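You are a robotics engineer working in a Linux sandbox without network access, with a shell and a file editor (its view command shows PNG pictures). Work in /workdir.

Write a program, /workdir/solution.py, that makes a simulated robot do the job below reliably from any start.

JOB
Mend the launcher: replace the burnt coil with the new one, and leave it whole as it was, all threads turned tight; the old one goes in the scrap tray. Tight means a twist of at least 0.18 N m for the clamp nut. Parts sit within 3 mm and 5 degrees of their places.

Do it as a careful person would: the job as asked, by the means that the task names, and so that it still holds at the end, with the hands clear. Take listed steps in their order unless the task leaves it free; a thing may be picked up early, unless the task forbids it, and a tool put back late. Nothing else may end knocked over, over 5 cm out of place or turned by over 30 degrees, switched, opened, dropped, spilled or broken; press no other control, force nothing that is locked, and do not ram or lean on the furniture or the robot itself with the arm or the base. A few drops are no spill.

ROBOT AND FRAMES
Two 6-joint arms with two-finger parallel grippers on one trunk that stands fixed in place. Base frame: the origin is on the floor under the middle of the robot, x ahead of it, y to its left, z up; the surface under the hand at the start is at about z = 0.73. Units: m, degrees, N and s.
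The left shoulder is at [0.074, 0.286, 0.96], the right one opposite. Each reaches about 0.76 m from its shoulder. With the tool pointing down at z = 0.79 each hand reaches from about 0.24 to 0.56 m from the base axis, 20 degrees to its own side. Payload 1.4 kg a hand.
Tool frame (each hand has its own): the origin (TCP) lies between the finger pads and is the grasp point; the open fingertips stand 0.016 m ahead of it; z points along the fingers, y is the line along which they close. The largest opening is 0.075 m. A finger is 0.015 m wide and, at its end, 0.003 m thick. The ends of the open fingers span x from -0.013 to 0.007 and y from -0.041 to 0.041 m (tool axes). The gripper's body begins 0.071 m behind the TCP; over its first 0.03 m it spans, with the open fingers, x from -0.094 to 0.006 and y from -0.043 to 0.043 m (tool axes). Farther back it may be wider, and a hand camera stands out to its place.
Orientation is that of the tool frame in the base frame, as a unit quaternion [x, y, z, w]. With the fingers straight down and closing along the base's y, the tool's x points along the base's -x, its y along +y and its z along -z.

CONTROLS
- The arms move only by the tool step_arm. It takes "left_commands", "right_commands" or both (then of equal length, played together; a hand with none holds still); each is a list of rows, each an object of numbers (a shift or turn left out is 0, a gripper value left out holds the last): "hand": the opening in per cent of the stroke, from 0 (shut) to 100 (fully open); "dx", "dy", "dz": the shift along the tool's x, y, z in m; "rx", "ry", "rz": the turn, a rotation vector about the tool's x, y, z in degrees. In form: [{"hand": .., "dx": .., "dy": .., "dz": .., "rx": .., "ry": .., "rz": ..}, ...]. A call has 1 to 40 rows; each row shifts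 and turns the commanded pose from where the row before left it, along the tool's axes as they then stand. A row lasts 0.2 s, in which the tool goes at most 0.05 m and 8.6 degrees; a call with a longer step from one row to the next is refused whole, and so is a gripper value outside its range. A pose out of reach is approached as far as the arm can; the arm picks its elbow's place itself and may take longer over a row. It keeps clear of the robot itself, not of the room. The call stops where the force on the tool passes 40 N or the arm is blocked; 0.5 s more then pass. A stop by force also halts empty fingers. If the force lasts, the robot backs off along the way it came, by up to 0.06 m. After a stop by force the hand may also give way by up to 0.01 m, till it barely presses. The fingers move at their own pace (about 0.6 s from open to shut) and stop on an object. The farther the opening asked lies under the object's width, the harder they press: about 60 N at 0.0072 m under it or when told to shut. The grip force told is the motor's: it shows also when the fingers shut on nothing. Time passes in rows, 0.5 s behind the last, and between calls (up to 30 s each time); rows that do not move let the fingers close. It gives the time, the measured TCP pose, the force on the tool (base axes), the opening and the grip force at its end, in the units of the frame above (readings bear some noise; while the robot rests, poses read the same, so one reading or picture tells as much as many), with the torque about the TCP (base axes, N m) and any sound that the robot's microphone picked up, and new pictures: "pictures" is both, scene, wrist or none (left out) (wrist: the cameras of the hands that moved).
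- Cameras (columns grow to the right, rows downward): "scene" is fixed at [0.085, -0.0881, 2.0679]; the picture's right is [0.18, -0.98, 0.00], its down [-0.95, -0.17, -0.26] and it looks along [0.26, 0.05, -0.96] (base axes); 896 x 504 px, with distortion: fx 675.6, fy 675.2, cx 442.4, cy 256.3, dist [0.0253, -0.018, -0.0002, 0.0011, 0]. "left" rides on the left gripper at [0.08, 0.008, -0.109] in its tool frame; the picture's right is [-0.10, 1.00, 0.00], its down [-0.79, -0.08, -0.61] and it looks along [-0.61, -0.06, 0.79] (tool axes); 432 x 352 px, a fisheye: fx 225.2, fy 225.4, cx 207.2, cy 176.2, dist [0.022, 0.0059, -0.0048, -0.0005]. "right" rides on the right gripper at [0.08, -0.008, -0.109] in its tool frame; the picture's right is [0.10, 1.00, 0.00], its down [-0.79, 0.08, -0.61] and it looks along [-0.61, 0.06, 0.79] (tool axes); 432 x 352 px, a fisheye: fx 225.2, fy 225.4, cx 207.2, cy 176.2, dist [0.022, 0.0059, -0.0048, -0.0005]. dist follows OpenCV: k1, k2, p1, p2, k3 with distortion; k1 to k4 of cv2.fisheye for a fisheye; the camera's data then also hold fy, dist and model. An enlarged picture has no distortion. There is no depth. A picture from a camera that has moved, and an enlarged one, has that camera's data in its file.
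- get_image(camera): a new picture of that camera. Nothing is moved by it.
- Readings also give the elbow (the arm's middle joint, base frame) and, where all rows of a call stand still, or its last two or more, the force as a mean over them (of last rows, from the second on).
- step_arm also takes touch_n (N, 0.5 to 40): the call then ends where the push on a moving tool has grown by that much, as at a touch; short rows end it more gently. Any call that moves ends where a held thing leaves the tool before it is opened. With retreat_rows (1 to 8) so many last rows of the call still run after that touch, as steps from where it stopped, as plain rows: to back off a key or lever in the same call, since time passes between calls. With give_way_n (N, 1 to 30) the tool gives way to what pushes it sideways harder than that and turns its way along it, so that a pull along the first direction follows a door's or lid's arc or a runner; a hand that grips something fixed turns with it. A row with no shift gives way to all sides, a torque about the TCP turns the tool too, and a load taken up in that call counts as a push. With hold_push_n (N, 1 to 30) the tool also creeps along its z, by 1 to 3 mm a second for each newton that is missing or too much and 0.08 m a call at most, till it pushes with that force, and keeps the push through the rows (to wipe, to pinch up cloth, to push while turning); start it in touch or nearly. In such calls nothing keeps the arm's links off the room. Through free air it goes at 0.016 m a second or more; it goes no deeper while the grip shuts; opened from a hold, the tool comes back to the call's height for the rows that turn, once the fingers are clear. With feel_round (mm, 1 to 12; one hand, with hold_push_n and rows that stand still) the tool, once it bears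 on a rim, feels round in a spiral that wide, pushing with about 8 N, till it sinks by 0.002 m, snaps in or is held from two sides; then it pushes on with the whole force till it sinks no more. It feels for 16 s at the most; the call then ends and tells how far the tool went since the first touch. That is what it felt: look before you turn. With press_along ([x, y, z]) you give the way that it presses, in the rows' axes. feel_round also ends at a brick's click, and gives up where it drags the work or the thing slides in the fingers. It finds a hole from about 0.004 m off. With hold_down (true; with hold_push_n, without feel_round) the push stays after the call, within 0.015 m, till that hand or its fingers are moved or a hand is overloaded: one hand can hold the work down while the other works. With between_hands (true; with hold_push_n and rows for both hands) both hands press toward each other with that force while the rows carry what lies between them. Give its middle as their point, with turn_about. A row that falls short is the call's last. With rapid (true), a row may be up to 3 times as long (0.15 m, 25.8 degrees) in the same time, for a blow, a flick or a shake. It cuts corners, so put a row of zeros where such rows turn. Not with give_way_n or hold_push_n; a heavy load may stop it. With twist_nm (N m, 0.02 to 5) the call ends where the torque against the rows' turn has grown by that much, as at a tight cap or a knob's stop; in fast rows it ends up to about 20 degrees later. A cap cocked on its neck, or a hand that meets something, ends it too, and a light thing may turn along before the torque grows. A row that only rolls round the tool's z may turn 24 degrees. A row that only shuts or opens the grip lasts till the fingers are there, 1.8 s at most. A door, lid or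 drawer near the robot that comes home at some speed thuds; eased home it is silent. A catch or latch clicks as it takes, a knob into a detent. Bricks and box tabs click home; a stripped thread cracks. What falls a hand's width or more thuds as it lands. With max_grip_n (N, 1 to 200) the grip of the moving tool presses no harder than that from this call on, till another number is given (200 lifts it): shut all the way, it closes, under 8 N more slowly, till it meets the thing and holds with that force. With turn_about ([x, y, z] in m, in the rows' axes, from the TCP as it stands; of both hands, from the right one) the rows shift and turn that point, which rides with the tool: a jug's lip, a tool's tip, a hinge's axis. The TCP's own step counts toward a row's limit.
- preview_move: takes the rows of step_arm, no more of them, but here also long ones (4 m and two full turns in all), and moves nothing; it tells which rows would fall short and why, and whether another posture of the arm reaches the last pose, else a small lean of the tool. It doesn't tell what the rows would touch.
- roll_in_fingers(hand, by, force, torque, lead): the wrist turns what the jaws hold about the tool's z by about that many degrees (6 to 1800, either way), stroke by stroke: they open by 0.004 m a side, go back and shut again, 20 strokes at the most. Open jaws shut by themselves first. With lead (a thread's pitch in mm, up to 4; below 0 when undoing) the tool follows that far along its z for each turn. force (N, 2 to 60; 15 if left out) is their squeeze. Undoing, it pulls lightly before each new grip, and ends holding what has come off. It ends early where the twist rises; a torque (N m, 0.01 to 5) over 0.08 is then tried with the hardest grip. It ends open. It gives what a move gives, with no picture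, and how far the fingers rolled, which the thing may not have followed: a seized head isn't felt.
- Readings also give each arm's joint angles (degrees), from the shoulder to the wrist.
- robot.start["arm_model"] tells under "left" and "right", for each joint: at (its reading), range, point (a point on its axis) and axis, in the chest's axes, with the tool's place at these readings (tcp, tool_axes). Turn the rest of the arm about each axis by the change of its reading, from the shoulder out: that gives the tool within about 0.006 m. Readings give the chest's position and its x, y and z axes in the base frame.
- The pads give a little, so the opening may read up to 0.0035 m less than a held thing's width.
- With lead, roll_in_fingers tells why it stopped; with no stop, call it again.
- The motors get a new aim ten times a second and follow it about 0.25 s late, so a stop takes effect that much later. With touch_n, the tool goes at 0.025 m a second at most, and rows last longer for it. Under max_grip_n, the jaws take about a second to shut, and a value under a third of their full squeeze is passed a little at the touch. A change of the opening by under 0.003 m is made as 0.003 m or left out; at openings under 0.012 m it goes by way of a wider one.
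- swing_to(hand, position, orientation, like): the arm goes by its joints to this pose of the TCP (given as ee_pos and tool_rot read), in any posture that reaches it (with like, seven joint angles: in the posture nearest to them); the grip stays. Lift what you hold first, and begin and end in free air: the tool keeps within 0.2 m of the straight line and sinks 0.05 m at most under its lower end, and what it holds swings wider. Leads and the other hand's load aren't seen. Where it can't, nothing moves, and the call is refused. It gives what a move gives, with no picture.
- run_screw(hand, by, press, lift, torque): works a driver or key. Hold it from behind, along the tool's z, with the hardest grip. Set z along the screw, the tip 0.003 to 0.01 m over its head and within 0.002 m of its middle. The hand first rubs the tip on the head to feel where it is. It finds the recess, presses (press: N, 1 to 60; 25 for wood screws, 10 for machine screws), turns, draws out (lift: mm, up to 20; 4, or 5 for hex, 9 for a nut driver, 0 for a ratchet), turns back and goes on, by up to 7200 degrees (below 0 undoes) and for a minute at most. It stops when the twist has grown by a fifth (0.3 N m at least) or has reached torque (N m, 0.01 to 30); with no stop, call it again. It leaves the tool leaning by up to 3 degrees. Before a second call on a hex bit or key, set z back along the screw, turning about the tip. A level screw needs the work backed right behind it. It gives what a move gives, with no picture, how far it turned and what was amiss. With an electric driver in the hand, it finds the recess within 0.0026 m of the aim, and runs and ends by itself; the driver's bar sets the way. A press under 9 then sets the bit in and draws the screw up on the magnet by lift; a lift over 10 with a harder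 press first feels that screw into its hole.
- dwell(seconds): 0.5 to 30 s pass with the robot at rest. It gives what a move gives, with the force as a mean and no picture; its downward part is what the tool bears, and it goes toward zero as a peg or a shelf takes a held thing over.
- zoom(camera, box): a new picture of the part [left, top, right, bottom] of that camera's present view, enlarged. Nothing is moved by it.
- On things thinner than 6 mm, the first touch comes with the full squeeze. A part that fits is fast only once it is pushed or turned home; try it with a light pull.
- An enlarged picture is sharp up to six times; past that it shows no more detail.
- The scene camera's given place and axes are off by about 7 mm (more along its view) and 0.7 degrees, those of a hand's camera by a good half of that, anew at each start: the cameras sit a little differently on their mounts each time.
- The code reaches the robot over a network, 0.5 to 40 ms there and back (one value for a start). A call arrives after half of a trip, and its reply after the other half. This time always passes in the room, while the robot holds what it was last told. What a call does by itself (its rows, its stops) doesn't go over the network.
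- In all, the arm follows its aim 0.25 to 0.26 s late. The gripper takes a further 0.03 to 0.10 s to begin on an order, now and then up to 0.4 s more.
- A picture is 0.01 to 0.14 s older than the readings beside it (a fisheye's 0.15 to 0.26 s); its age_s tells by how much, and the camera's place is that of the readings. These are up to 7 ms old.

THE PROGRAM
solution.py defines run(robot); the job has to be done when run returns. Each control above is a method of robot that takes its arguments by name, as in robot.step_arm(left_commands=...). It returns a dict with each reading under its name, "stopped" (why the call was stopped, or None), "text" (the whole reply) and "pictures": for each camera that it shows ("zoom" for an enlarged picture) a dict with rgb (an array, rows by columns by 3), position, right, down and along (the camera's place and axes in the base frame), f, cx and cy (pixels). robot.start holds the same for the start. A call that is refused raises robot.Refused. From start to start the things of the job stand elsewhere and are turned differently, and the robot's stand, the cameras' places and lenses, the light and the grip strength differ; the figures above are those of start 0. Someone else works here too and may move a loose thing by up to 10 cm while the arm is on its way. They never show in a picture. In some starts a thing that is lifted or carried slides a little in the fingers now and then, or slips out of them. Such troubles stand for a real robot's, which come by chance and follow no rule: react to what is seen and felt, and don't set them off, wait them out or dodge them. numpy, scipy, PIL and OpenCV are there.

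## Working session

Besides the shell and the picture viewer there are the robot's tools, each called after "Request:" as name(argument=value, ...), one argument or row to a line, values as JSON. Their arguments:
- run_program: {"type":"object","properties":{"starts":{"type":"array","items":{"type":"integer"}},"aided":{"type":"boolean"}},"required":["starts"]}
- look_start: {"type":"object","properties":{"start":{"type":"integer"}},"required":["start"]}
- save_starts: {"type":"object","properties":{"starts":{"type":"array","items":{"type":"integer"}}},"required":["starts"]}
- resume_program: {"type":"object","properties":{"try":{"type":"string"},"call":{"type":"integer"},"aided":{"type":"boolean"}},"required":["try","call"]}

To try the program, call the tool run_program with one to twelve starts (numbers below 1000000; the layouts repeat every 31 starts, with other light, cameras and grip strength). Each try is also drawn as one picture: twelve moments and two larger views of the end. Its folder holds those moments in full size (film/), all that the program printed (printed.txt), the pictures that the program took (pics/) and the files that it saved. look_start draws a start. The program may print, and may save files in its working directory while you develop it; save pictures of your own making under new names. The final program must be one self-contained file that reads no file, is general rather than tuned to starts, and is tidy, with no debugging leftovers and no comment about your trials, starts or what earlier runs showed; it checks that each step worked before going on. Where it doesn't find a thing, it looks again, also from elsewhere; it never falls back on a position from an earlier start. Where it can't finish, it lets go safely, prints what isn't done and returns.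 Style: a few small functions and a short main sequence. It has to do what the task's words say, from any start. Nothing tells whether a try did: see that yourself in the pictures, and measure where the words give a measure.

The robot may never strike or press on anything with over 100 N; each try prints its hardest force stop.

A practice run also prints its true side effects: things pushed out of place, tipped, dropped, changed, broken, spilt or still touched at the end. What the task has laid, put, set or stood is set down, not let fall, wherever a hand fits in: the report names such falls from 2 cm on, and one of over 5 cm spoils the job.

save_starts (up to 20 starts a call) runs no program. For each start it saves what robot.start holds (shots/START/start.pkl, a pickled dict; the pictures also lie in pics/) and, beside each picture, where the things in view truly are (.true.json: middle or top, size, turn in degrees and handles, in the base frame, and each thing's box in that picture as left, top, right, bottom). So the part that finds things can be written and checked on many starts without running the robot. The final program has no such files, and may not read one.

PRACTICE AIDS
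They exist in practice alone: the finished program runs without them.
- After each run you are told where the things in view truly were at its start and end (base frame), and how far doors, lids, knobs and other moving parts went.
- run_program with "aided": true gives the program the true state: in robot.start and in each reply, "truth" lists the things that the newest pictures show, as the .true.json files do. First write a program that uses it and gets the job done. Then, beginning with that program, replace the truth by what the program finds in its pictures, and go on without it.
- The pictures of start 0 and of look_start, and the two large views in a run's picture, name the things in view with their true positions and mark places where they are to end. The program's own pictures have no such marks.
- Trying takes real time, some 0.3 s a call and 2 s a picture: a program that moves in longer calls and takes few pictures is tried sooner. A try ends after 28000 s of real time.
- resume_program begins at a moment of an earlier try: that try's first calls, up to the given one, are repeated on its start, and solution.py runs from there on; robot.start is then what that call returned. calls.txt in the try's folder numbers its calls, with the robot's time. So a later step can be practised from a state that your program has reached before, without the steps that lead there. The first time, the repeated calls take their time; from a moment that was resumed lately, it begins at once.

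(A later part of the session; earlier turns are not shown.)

View /workdir/runs/032_start210/film.png

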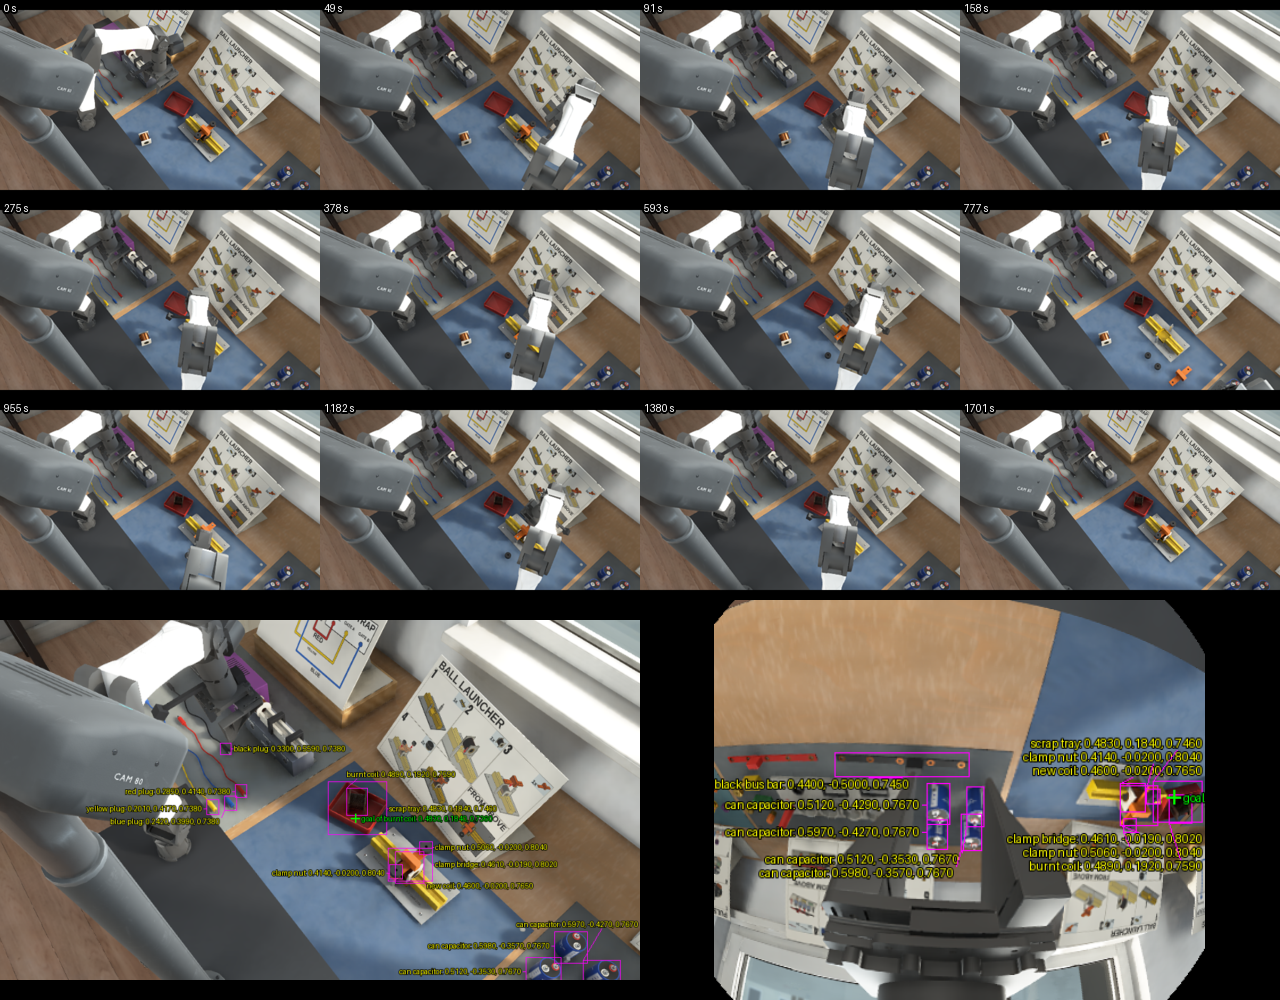

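Request:
run_program(
  starts=[186,188,189,191,192,193,195,196,197,198,199,200],
)

```text
start 186: the program ran to its end; ended at 1569 s after 1027 calls; force stops 0; side effects: none; picture: runs/033_start186/film.png
truly, at the start (base frame, m): new coil middle [0.36, 0.171, 0.755], turned 72.0 degrees; clamp bridge middle [0.46, -0.17, 0.802], turned -90.0 degrees; clamp nut middle [0.414, -0.17, 0.804], turned -90.0 degrees; clamp nut middle [0.506, -0.17, 0.804], turned -90.0 degrees; burnt coil middle [0.46, -0.17, 0.765], turned -90.0 degrees; scrap tray top [0.486, 0.105, 0.736], turned -106.0 degrees; launcher base middle [0.46, -0.17, 0.768], turned -90.0 degrees; blue plug middle [0.242, 0.249, 0.738], turned 179.0 degrees; red plug middle [0.285, 0.264, 0.738], turned 179.0 degrees; scrap tray middle [0.486, 0.105, 0.746], turned -106.0 degrees; yellow plug middle [0.201, 0.267, 0.738], turned 1.0 degrees; can capacitor middle [0.512, -0.503, 0.767], turned -120.0 degrees; black plug middle [0.33, 0.409, 0.738], turned 1.0 degrees; can capacitor middle [0.598, -0.507, 0.767], turned -50.0 degrees
truly, at the end (base frame, m): new coil middle [0.46, -0.17, 0.765], turned 90.0 degrees; clamp bridge middle [0.459, -0.169, 0.802], turned -90.0 degrees; clamp nut middle [0.413, -0.17, 0.804], turned -33.0 degrees; clamp nut middle [0.505, -0.17, 0.804], turned -133.0 degrees; burnt coil middle [0.492, 0.111, 0.759], turned -69.0 degrees; scrap tray top [0.486, 0.105, 0.736], turned -106.0 degrees; black plug middle [0.33, 0.409, 0.738], turned 1.0 degrees; red plug middle [0.285, 0.264, 0.738], turned 179.0 degrees; yellow plug middle [0.201, 0.267, 0.738], turned 1.0 degrees; blue plug middle [0.242, 0.249, 0.738], turned 179.0 degrees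; can capacitor middle [0.512, -0.503, 0.767], turned -120.0 degrees; black bus bar middle [0.44, -0.65, 0.745], turned 89.0 degrees; can capacitor middle [0.512, -0.579, 0.767], turned -65.0 degrees; launcher base middle [0.459, -0.17, 0.768], turned -90.0 degrees; can capacitor middle [0.597, -0.577, 0.767], turned -102.0 degrees
The launcher is mended.

start 188: the program ran to its end; ended at 1517 s after 972 calls; force stops 0; side effects: none; picture: runs/033_start188/film.png
truly, at the start (base frame, m): new coil middle [0.318, -0.108, 0.755], turned 47.0 degrees; clamp bridge middle [0.46, -0.17, 0.802], turned -90.0 degrees; clamp nut middle [0.414, -0.17, 0.804], turned -90.0 degrees; clamp nut middle [0.506, -0.17, 0.804], turned -90.0 degrees; burnt coil middle [0.46, -0.17, 0.765], turned -90.0 degrees; scrap tray top [0.404, 0.078, 0.736], turned -70.0 degrees; scrap tray middle [0.404, 0.078, 0.746], turned -70.0 degrees; launcher base middle [0.46, -0.17, 0.768], turned -90.0 degrees; blue plug middle [0.242, 0.249, 0.738], turned 179.0 degrees; red plug middle [0.285, 0.264, 0.738], turned 179.0 degrees; yellow plug middle [0.201, 0.267, 0.738], turned 1.0 degrees; can capacitor middle [0.512, -0.503, 0.767], turned -120.0 degrees; leaflet middle [0.704, -0.146, 0.863], turned -87.0 degrees; can capacitor middle [0.598, -0.507, 0.767], turned -50.0 degrees; can capacitor middle [0.512, -0.579, 0.767], turned -65.0 degrees; black plug middle [0.33, 0.409, 0.738], turned 1.0 degrees
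truly, at the end (base frame, m): new coil middle [0.46, -0.17, 0.765], turned 90.0 degrees; clamp bridge middle [0.461, -0.17, 0.802], turned -90.0 degrees; clamp nut middle [0.414, -0.17, 0.804], turned 145.0 degrees; clamp nut middle [0.506, -0.17, 0.804], turned -143.0 degrees; burnt coil middle [0.41, 0.083, 0.759], turned -71.0 degrees; scrap tray top [0.404, 0.078, 0.736], turned -70.0 degrees; black plug middle [0.33, 0.409, 0.738], turned 1.0 degrees; red plug middle [0.285, 0.264, 0.738], turned 179.0 degrees; yellow plug middle [0.201, 0.267, 0.738], turned 1.0 degrees; blue plug middle [0.242, 0.249, 0.738], turned 179.0 degrees; can capacitor middle [0.512, -0.503, 0.767], turned -120.0 degrees; black bus bar middle [0.44, -0.65, 0.745], turned 89.0 degrees; can capacitor middle [0.512, -0.579, 0.767], turned -65.0 degrees; launcher base middle [0.46, -0.17, 0.768], turned -90.0 degrees; can capacitor middle [0.598, -0.507, 0.767], turned -50.0 degrees; scrap tray middle [0.404, 0.078, 0.746], turned -70.0 degrees
The launcher is mended.

start 189: the program ran to its end; ended at 1539 s after 1030 calls; force stops 0; side effects: none; picture: runs/033_start189/film.png
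truly, at the start (base frame, m): new coil middle [0.369, -0.238, 0.755], turned -44.0 degrees; clamp bridge middle [0.51, -0.17, 0.802], turned -90.0 degrees; clamp nut middle [0.464, -0.17, 0.804], turned -90.0 degrees; clamp nut middle [0.556, -0.17, 0.804], turned -90.0 degrees; burnt coil middle [0.51, -0.17, 0.765], turned -90.0 degrees; scrap tray top [0.526, 0.087, 0.736], turned -85.0 degrees; blue plug middle [0.292, 0.249, 0.738], turned 179.0 degrees; yellow plug middle [0.251, 0.267, 0.738], turned 1.0 degrees; red plug middle [0.335, 0.264, 0.738], turned 179.0 degrees; scrap tray middle [0.526, 0.087, 0.746], turned -85.0 degrees; launcher base middle [0.51, -0.17, 0.768], turned -90.0 degrees; can capacitor middle [0.562, -0.503, 0.767], turned -120.0 degrees
truly, at the end (base frame, m): new coil middle [0.51, -0.17, 0.765], turned -90.0 degrees; clamp bridge middle [0.51, -0.17, 0.802], turned -90.0 degrees; clamp nut middle [0.464, -0.17, 0.804], turned -154.0 degrees; clamp nut middle [0.556, -0.17, 0.804], turned -129.0 degrees; burnt coil middle [0.529, 0.092, 0.759], turned -46.0 degrees; scrap tray top [0.526, 0.087, 0.736], turned -85.0 degrees; black plug middle [0.38, 0.409, 0.738], turned 1.0 degrees; yellow plug middle [0.251, 0.267, 0.738], turned 1.0 degrees; blue plug middle [0.292, 0.249, 0.738], turned 179.0 degrees; red plug middle [0.335, 0.264, 0.738], turned 179.0 degrees; can capacitor middle [0.562, -0.503, 0.767], turned -120.0 degrees; black bus bar middle [0.49, -0.65, 0.745], turned 89.0 degrees; can capacitor middle [0.562, -0.579, 0.767], turned -65.0 degrees; launcher base middle [0.51, -0.17, 0.768], turned -90.0 degrees
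Trying again: the right arm: stopped in row 7 (right hand): the held thing left the tool.
The launcher is mended.

start 191: the program ran to its end; ended at 1762 s after 1060 calls; force stops 0; side effects: none; picture: runs/033_start191/film.png
truly, at the start (base frame, m): new coil middle [0.407, -0.228, 0.755], turned -103.0 degrees; clamp bridge middle [0.56, -0.22, 0.802], turned -90.0 degrees; clamp nut middle [0.514, -0.22, 0.804], turned -90.0 degrees; clamp nut middle [0.606, -0.22, 0.804], turned -90.0 degrees; burnt coil middle [0.56, -0.22, 0.765], turned -90.0 degrees; scrap tray top [0.513, 0.073, 0.736], turned -123.0 degrees; blue plug middle [0.342, 0.199, 0.738], turned 179.0 degrees; yellow plug middle [0.301, 0.217, 0.738], turned 1.0 degrees; red plug middle [0.385, 0.214, 0.738], turned 179.0 degrees; launcher base middle [0.56, -0.22, 0.768], turned -90.0 degrees; scrap tray middle [0.513, 0.073, 0.746], turned -123.0 degrees; black plug middle [0.43, 0.359, 0.738], turned 1.0 degrees
truly, at the end (base frame, m): new coil middle [0.56, -0.22, 0.765], turned -90.0 degrees; clamp bridge middle [0.56, -0.22, 0.802], turned -91.0 degrees; clamp nut middle [0.514, -0.22, 0.804], turned -107.0 degrees; clamp nut middle [0.606, -0.22, 0.804], turned -156.0 degrees; burnt coil middle [0.518, 0.076, 0.759], turned -71.0 degrees; scrap tray top [0.514, 0.073, 0.736], turned -123.0 degrees; black plug middle [0.43, 0.359, 0.738], turned 1.0 degrees; yellow plug middle [0.301, 0.217, 0.738], turned 1.0 degrees; blue plug middle [0.342, 0.199, 0.738], turned 179.0 degrees; red plug middle [0.385, 0.214, 0.738], turned 179.0 degrees; launcher base middle [0.56, -0.22, 0.768], turned -90.0 degrees; can capacitor middle [0.612, -0.553, 0.767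], turned -120.0 degrees
Trying again: the new coil is not where it was.
The launcher is mended.

start 192: the program ran to its end; ended at 1552 s after 994 calls; force stops 0; side effects: none; picture: runs/033_start192/film.png
truly, at the start (base frame, m): new coil middle [0.4, -0.201, 0.755], turned -40.0 degrees; clamp bridge middle [0.51, -0.17, 0.802], turned -90.0 degrees; clamp nut middle [0.464, -0.17, 0.804], turned -90.0 degrees; clamp nut middle [0.556, -0.17, 0.804], turned -90.0 degrees; burnt coil middle [0.51, -0.17, 0.765], turned -90.0 degrees; scrap tray top [0.325, 0.001, 0.736], turned -147.0 degrees; scrap tray middle [0.325, 0.001, 0.746], turned -147.0 degrees; launcher base middle [0.51, -0.17, 0.768], turned -90.0 degrees; blue plug middle [0.292, 0.249, 0.738], turned 179.0 degrees; yellow plug middle [0.251, 0.267, 0.738], turned 1.0 degrees; red plug middle [0.335, 0.264, 0.738], turned 179.0 degrees; can capacitor middle [0.562, -0.503, 0.767], turned -120.0 degrees
truly, at the end (base frame, m): new coil middle [0.51, -0.17, 0.765], turned -90.0 degrees; clamp bridge middle [0.511, -0.17, 0.802], turned -89.0 degrees; clamp nut middle [0.464, -0.17, 0.804], turned -167.0 degrees; clamp nut middle [0.556, -0.17, 0.804], turned -134.0 degrees; burnt coil middle [0.327, 0.005, 0.759], turned -48.0 degrees; scrap tray top [0.325, 0.001, 0.736], turned -147.0 degrees; black plug middle [0.38, 0.409, 0.738], turned 1.0 degrees; yellow plug middle [0.251, 0.267, 0.738], turned 1.0 degrees; blue plug middle [0.292, 0.249, 0.738], turned 179.0 degrees; red plug middle [0.335, 0.264, 0.738], turned 179.0 degrees; can capacitor middle [0.562, -0.503, 0.767], turned -120.0 degrees; black bus bar middle [0.49, -0.65, 0.745], turned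 89.0 degrees; can capacitor middle [0.562, -0.579, 0.767], turned -65.0 degrees; launcher base middle [0.51, -0.17, 0.768], turned -90.0 degrees
The launcher is mended.

start 193: the program ran to its end; ended at 1500 s after 971 calls; force stops 0; side effects: none; picture: runs/033_start193/film.png
truly, at the start (base frame, m): new coil middle [0.326, -0.119, 0.755], turned 5.0 degrees; clamp bridge middle [0.46, -0.12, 0.802], turned -90.0 degrees; clamp nut middle [0.414, -0.12, 0.804], turned -90.0 degrees; clamp nut middle [0.506, -0.12, 0.804], turned -90.0 degrees; burnt coil middle [0.46, -0.12, 0.765], turned -90.0 degrees; scrap tray top [0.364, 0.088, 0.736], turned 23.0 degrees; scrap tray middle [0.364, 0.088, 0.746], turned 23.0 degrees; launcher base middle [0.46, -0.12, 0.768], turned -90.0 degrees; blue plug middle [0.242, 0.299, 0.738], turned 179.0 degrees; can capacitor middle [0.512, -0.453, 0.767], turned -120.0 degrees; red plug middle [0.285, 0.314, 0.738], turned 179.0 degrees; yellow plug middle [0.201, 0.317, 0.738], turned 1.0 degrees; can capacitor middle [0.512, -0.529, 0.767], turned -65.0 degrees; can capacitor middle [0.598, -0.457, 0.767], turned -50.0 degrees; black bus bar middle [0.44, -0.6, 0.745], turned 89.0 degrees; can capacitor middle [0.597, -0.527, 0.767], turned -102.0 degrees
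truly, at the end (base frame, m): new coil middle [0.46, -0.12, 0.765], turned -90.0 degrees; clamp bridge middle [0.461, -0.12, 0.802], turned -90.0 degrees; clamp nut middle [0.414, -0.12, 0.804], turned -98.0 degrees; clamp nut middle [0.506, -0.12, 0.804], turned -8.0 degrees; burnt coil middle [0.366, 0.091, 0.759], turned -72.0 degrees; scrap tray top [0.364, 0.088, 0.736], turned 23.0 degrees; black plug middle [0.33, 0.459, 0.738], turned 1.0 degrees; red plug middle [0.285, 0.314, 0.738], turned 179.0 degrees; yellow plug middle [0.201, 0.317, 0.738], turned 1.0 degrees; blue plug middle [0.242, 0.299, 0.738], turned 179.0 degrees; can capacitor middle [0.512, -0.453, 0.767], turned -120.0 degrees; black bus bar middle [0.44, -0.6, 0.745], turned 89.0 degrees; can capacitor middle [0.512, -0.529, 0.767], turned -65.0 degrees; can capacitor middle [0.598, -0.457, 0.767], turned -50.0 degrees; scrap tray middle [0.364, 0.088, 0.746], turned 23.0 degrees; can capacitor middle [0.597, -0.527, 0.767], turned -102.0 degrees
The launcher is mended.

start 195: the program ran to its end; ended at 1524 s after 976 calls; force stops 0; side effects: none; picture: runs/033_start195/film.png
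truly, at the start (base frame, m): new coil middle [0.326, -0.029, 0.755], turned 60.0 degrees; clamp bridge middle [0.46, -0.17, 0.802], turned -90.0 degrees; clamp nut middle [0.414, -0.17, 0.804], turned -90.0 degrees; clamp nut middle [0.506, -0.17, 0.804], turned -90.0 degrees; burnt coil middle [0.46, -0.17, 0.765], turned -90.0 degrees; scrap tray top [0.439, 0.069, 0.736], turned -78.0 degrees; scrap tray middle [0.439, 0.069, 0.746], turned -78.0 degrees; launcher base middle [0.46, -0.17, 0.768], turned -90.0 degrees; red plug middle [0.285, 0.264, 0.738], turned 179.0 degrees; blue plug middle [0.242, 0.249, 0.738], turned 179.0 degrees; yellow plug middle [0.201, 0.267, 0.738], turned 1.0 degrees; can capacitor middle [0.512, -0.503, 0.767], turned -120.0 degrees; black plug middle [0.33, 0.409, 0.738], turned 1.0 degrees; leaflet middle [0.712, -0.029, 0.863], turned -95.0 degrees; can capacitor middle [0.598, -0.507, 0.767], turned -50.0 degrees; can capacitor middle [0.512, -0.579, 0.767], turned -65.0 degrees
truly, at the end (base frame, m): new coil middle [0.461, -0.17, 0.765], turned 90.0 degrees; clamp bridge middle [0.46, -0.171, 0.802], turned -90.0 degrees; clamp nut middle [0.415, -0.17, 0.804], turned 145.0 degrees; clamp nut middle [0.507, -0.17, 0.804], turned 30.0 degrees; burnt coil middle [0.442, 0.073, 0.759], turned -71.0 degrees; scrap tray top [0.44, 0.07, 0.736], turned -78.0 degrees; black plug middle [0.33, 0.409, 0.738], turned 1.0 degrees; red plug middle [0.285, 0.264, 0.738], turned 179.0 degrees; yellow plug middle [0.201, 0.267, 0.738], turned 1.0 degrees; blue plug middle [0.242, 0.249, 0.738], turned 179.0 degrees; can capacitor middle [0.512, -0.503, 0.767], turned -120.0 degrees; black bus bar middle [0.44, -0.65, 0.745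], turned 89.0 degrees; can capacitor middle [0.512, -0.579, 0.767], turned -65.0 degrees; launcher base middle [0.461, -0.17, 0.768], turned -90.0 degrees; can capacitor middle [0.598, -0.507, 0.767], turned -50.0 degrees; can capacitor middle [0.597, -0.577, 0.767], turned -102.0 degrees
Trying again: the clamp bridge is not where it was.
The launcher is mended.

start 196: the program ran to its end; ended at 1601 s after 1046 calls; force stops 0; side effects: none; picture: runs/033_start196/film.png
truly, at the start (base frame, m): new coil middle [0.306, 0.104, 0.755], turned 115.0 degrees; clamp bridge middle [0.46, -0.07, 0.802], turned -90.0 degrees; clamp nut middle [0.414, -0.07, 0.804], turned -90.0 degrees; clamp nut middle [0.506, -0.07, 0.804], turned -90.0 degrees; burnt coil middle [0.46, -0.07, 0.765], turned -90.0 degrees; scrap tray top [0.471, 0.184, 0.736], turned -88.0 degrees; scrap tray middle [0.471, 0.184, 0.746], turned -88.0 degrees; black bus bar middle [0.44, -0.55, 0.745], turned 89.0 degrees; blue plug middle [0.242, 0.349, 0.738], turned 179.0 degrees; can capacitor middle [0.512, -0.479, 0.767], turned -65.0 degrees; red plug middle [0.285, 0.364, 0.738], turned 179.0 degrees; can capacitor middle [0.512, -0.403, 0.767], turned -120.0 degrees; launcher base middle [0.46, -0.07, 0.768], turned -90.0 degrees; yellow plug middle [0.201, 0.367, 0.738], turned 1.0 degrees; can capacitor middle [0.597, -0.477, 0.767], turned -102.0 degrees; can capacitor middle [0.598, -0.407, 0.767], turned -50.0 degrees
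truly, at the end (base frame, m): new coil middle [0.461, -0.07, 0.765], turned 90.0 degrees; clamp bridge middle [0.461, -0.069, 0.802], turned -90.0 degrees; clamp nut middle [0.414, -0.07, 0.804], turned -160.0 degrees; clamp nut middle [0.506, -0.069, 0.804], turned -63.0 degrees; burnt coil middle [0.476, 0.19, 0.759], turned -45.0 degrees; scrap tray top [0.471, 0.184, 0.736], turned -88.0 degrees; red plug middle [0.285, 0.364, 0.738], turned 179.0 degrees; blue plug middle [0.242, 0.349, 0.738], turned 179.0 degrees; yellow plug middle [0.201, 0.367, 0.738], turned 1.0 degrees; black plug middle [0.33, 0.509, 0.738], turned 1.0 degrees; black bus bar middle [0.44, -0.55, 0.745], turned 89.0 degrees; can capacitor middle [0.512, -0.403, 0.767], turned -120.0 degrees; can capacitor middle [0.512, -0.479, 0.767], turned -65.0 degrees; scrap tray middle [0.471, 0.184, 0.746], turned -88.0 degrees; can capacitor middle [0.598, -0.407, 0.767], turned -50.0 degrees; can capacitor middle [0.597, -0.477, 0.767], turned -102.0 degrees
The launcher is mended.

start 197: the program ran to its end; ended at 1547 s after 1006 calls; force stops 0; side effects: none; picture: runs/033_start197/film.png
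truly, at the start (base frame, m): new coil middle [0.358, -0.097, 0.755], turned -129.0 degrees; clamp bridge middle [0.51, -0.22, 0.802], turned -90.0 degrees; clamp nut middle [0.464, -0.22, 0.804], turned -90.0 degrees; clamp nut middle [0.556, -0.22, 0.804], turned -90.0 degrees; burnt coil middle [0.51, -0.22, 0.765], turned -90.0 degrees; scrap tray top [0.529, -0.013, 0.736], turned -68.0 degrees; blue plug middle [0.292, 0.199, 0.738], turned 179.0 degrees; yellow plug middle [0.251, 0.217, 0.738], turned 1.0 degrees; launcher base middle [0.51, -0.22, 0.768], turned -90.0 degrees; red plug middle [0.335, 0.214, 0.738], turned 179.0 degrees; scrap tray middle [0.529, -0.013, 0.746], turned -68.0 degrees; black plug middle [0.38, 0.359, 0.738], turned 1.0 degrees; can capacitor middle [0.562, -0.553, 0.767], turned -120.0 degrees
truly, at the end (base frame, m): new coil middle [0.51, -0.22, 0.765], turned -90.0 degrees; clamp bridge middle [0.511, -0.22, 0.802], turned -90.0 degrees; clamp nut middle [0.464, -0.22, 0.804], turned -112.0 degrees; clamp nut middle [0.556, -0.22, 0.804], turned -3.0 degrees; burnt coil middle [0.531, -0.01, 0.759], turned -69.0 degrees; scrap tray top [0.529, -0.012, 0.736], turned -68.0 degrees; black plug middle [0.38, 0.359, 0.738], turned 1.0 degrees; yellow plug middle [0.251, 0.217, 0.738], turned 1.0 degrees; red plug middle [0.335, 0.214, 0.738], turned 179.0 degrees; blue plug middle [0.292, 0.199, 0.738], turned 179.0 degrees; can capacitor middle [0.562, -0.553, 0.767], turned -120.0 degrees; launcher base middle [0.51, -0.22, 0.768], turned -90.0 degrees; black bus bar middle [0.49, -0.7, 0.745], turned 89.0 degrees; can capacitor middle [0.562, -0.629, 0.767], turned -65.0 degrees
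The launcher is mended.

start 198: the program ran to its end; ended at 1569 s after 1045 calls; force stops 0; side effects: none; picture: runs/033_start198/film.png
truly, at the start (base frame, m): new coil middle [0.313, -0.07, 0.755], turned -35.0 degrees; clamp bridge middle [0.51, -0.22, 0.802], turned -90.0 degrees; clamp nut middle [0.464, -0.22, 0.804], turned -90.0 degrees; clamp nut middle [0.556, -0.22, 0.804], turned -90.0 degrees; burnt coil middle [0.51, -0.22, 0.765], turned -90.0 degrees; scrap tray top [0.553, -0.025, 0.736], turned -100.0 degrees; blue plug middle [0.292, 0.199, 0.738], turned 179.0 degrees; yellow plug middle [0.251, 0.217, 0.738], turned 1.0 degrees; red plug middle [0.335, 0.214, 0.738], turned 179.0 degrees; launcher base middle [0.51, -0.22, 0.768], turned -90.0 degrees; scrap tray middle [0.553, -0.025, 0.746], turned -100.0 degrees; black plug middle [0.38, 0.359, 0.738], turned 1.0 degrees
truly, at the end (base frame, m): new coil middle [0.51, -0.22, 0.765], turned -90.0 degrees; clamp bridge middle [0.51, -0.221, 0.802], turned -90.0 degrees; clamp nut middle [0.464, -0.22, 0.804], turned -95.0 degrees; clamp nut middle [0.556, -0.22, 0.804], turned -49.0 degrees; burnt coil middle [0.555, -0.025, 0.759], turned -74.0 degrees; scrap tray top [0.553, -0.025, 0.736], turned -100.0 degrees; black plug middle [0.38, 0.359, 0.738], turned 1.0 degrees; yellow plug middle [0.251, 0.217, 0.738], turned 1.0 degrees; red plug middle [0.335, 0.214, 0.738], turned 179.0 degrees; blue plug middle [0.292, 0.199, 0.738], turned 179.0 degrees; launcher base middle [0.51, -0.22, 0.768], turned -90.0 degrees; can capacitor middle [0.562, -0.553, 0.767], turned -120.0 degrees; black bus bar middle [0.49, -0.7, 0.745], turned 89.0 degrees
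Trying again: the new coil did not go down into its place.
Trying again: the clamp bridge is not where it was.
The launcher is mended.

start 199: the program ran to its end; ended at 1564 s after 1034 calls; force stops 0; side effects: none; picture: runs/033_start199/film.png
truly, at the start (base frame, m): new coil middle [0.322, 0.008, 0.755], turned -143.0 degrees; clamp bridge middle [0.46, -0.12, 0.802], turned -90.0 degrees; clamp nut middle [0.414, -0.12, 0.804], turned -90.0 degrees; clamp nut middle [0.506, -0.12, 0.804], turned -90.0 degrees; burnt coil middle [0.46, -0.12, 0.765], turned -90.0 degrees; scrap tray top [0.448, 0.12, 0.736], turned -113.0 degrees; launcher base middle [0.46, -0.12, 0.768], turned -90.0 degrees; scrap tray middle [0.448, 0.12, 0.746], turned -113.0 degrees; blue plug middle [0.242, 0.299, 0.738], turned 179.0 degrees; red plug middle [0.285, 0.314, 0.738], turned 179.0 degrees; yellow plug middle [0.201, 0.317, 0.738], turned 1.0 degrees; can capacitor middle [0.512, -0.453, 0.767], turned -120.0 degrees; can capacitor middle [0.598, -0.457, 0.767], turned -50.0 degrees; can capacitor middle [0.512, -0.529, 0.767], turned -65.0 degrees; leaflet middle [0.73, -0.048, 0.863], turned -89.0 degrees
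truly, at the end (base frame, m): new coil middle [0.46, -0.12, 0.765], turned -89.0 degrees; clamp bridge middle [0.46, -0.12, 0.802], turned -90.0 degrees; clamp nut middle [0.414, -0.12, 0.804], turned 82.0 degrees; clamp nut middle [0.506, -0.12, 0.804], turned 167.0 degrees; burnt coil middle [0.451, 0.123, 0.759], turned -71.0 degrees; scrap tray top [0.448, 0.12, 0.736], turned -113.0 degrees; black plug middle [0.33, 0.459, 0.738], turned 1.0 degrees; red plug middle [0.285, 0.314, 0.738], turned 179.0 degrees; yellow plug middle [0.201, 0.317, 0.738], turned 1.0 degrees; blue plug middle [0.242, 0.299, 0.738], turned 179.0 degrees; can capacitor middle [0.512, -0.453, 0.767], turned -120.0 degrees; black bus bar middle [0.44, -0.6, 0.745], turned 89.0 degrees; can capacitor middle [0.512, -0.529, 0.767], turned -65.0 degrees; can capacitor middle [0.598, -0.457, 0.767], turned -50.0 degrees; can capacitor middle [0.597, -0.527, 0.767], turned -102.0 degrees; scrap tray middle [0.448, 0.12, 0.746], turned -113.0 degrees
The launcher is mended.

start 200: the program ran to its end; ended at 1499 s after 982 calls; force stops 0; side effects: none; picture: runs/033_start200/film.png
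truly, at the start (base frame, m): new coil middle [0.331, 0.08, 0.755], turned 130.0 degrees; clamp bridge middle [0.46, -0.12, 0.802], turned -90.0 degrees; clamp nut middle [0.414, -0.12, 0.804], turned -90.0 degrees; clamp nut middle [0.506, -0.12, 0.804], turned -90.0 degrees; burnt coil middle [0.46, -0.12, 0.765], turned -90.0 degrees; scrap tray top [0.526, 0.129, 0.736], turned -75.0 degrees; launcher base middle [0.46, -0.12, 0.768], turned -90.0 degrees; scrap tray middle [0.526, 0.129, 0.746], turned -75.0 degrees; blue plug middle [0.242, 0.299, 0.738], turned 179.0 degrees; red plug middle [0.285, 0.314, 0.738], turned 179.0 degrees; yellow plug middle [0.201, 0.317, 0.738], turned 1.0 degrees; can capacitor middle [0.512, -0.453, 0.767], turned -120.0 degrees; leaflet middle [0.726, -0.15, 0.863], turned -89.0 degrees; can capacitor middle [0.598, -0.457, 0.767], turned -50.0 degrees; can capacitor middle [0.512, -0.529, 0.767], turned -65.0 degrees; black plug middle [0.33, 0.459, 0.738], turned 1.0 degrees
truly, at the end (base frame, m): new coil middle [0.46, -0.12, 0.765], turned 90.0 degrees; clamp bridge middle [0.46, -0.121, 0.802], turned -90.0 degrees; clamp nut middle [0.414, -0.12, 0.804], turned -95.0 degrees; clamp nut middle [0.506, -0.12, 0.804], turned -29.0 degrees; burnt coil middle [0.533, 0.139, 0.759], turned -45.0 degrees; scrap tray top [0.527, 0.129, 0.736], turned -75.0 degrees; black plug middle [0.33, 0.459, 0.738], turned 1.0 degrees; red plug middle [0.285, 0.314, 0.738], turned 179.0 degrees; yellow plug middle [0.201, 0.317, 0.738], turned 1.0 degrees; blue plug middle [0.242, 0.299, 0.738], turned 179.0 degrees; can capacitor middle [0.512, -0.453, 0.767], turned -120.0 degrees; black bus bar middle [0.44, -0.6, 0.745],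 turned 89.0 degrees; can capacitor middle [0.512, -0.529, 0.767], turned -65.0 degrees; can capacitor middle [0.598, -0.457, 0.767], turned -50.0 degrees; can capacitor middle [0.597, -0.527, 0.767], turned -102.0 degrees; launcher base middle [0.46, -0.12, 0.768], turned -90.0 degrees
The launcher is mended.
```

```bash
cd /workdir; grep -v "step_arm$\|zoom$\|dwell$\|swing_to$" runs/033_start189/calls.txt | head; ls runs/033_start189/pics | wc -l; ls runs/033_start189/pics | head -5; df -h /workdir | tail -1
```

```text
360
000_left.json
000_left.png
000_right.json
000_right.png
000_scene.json
/dev/vda        252G   13G   69G  16% /
```

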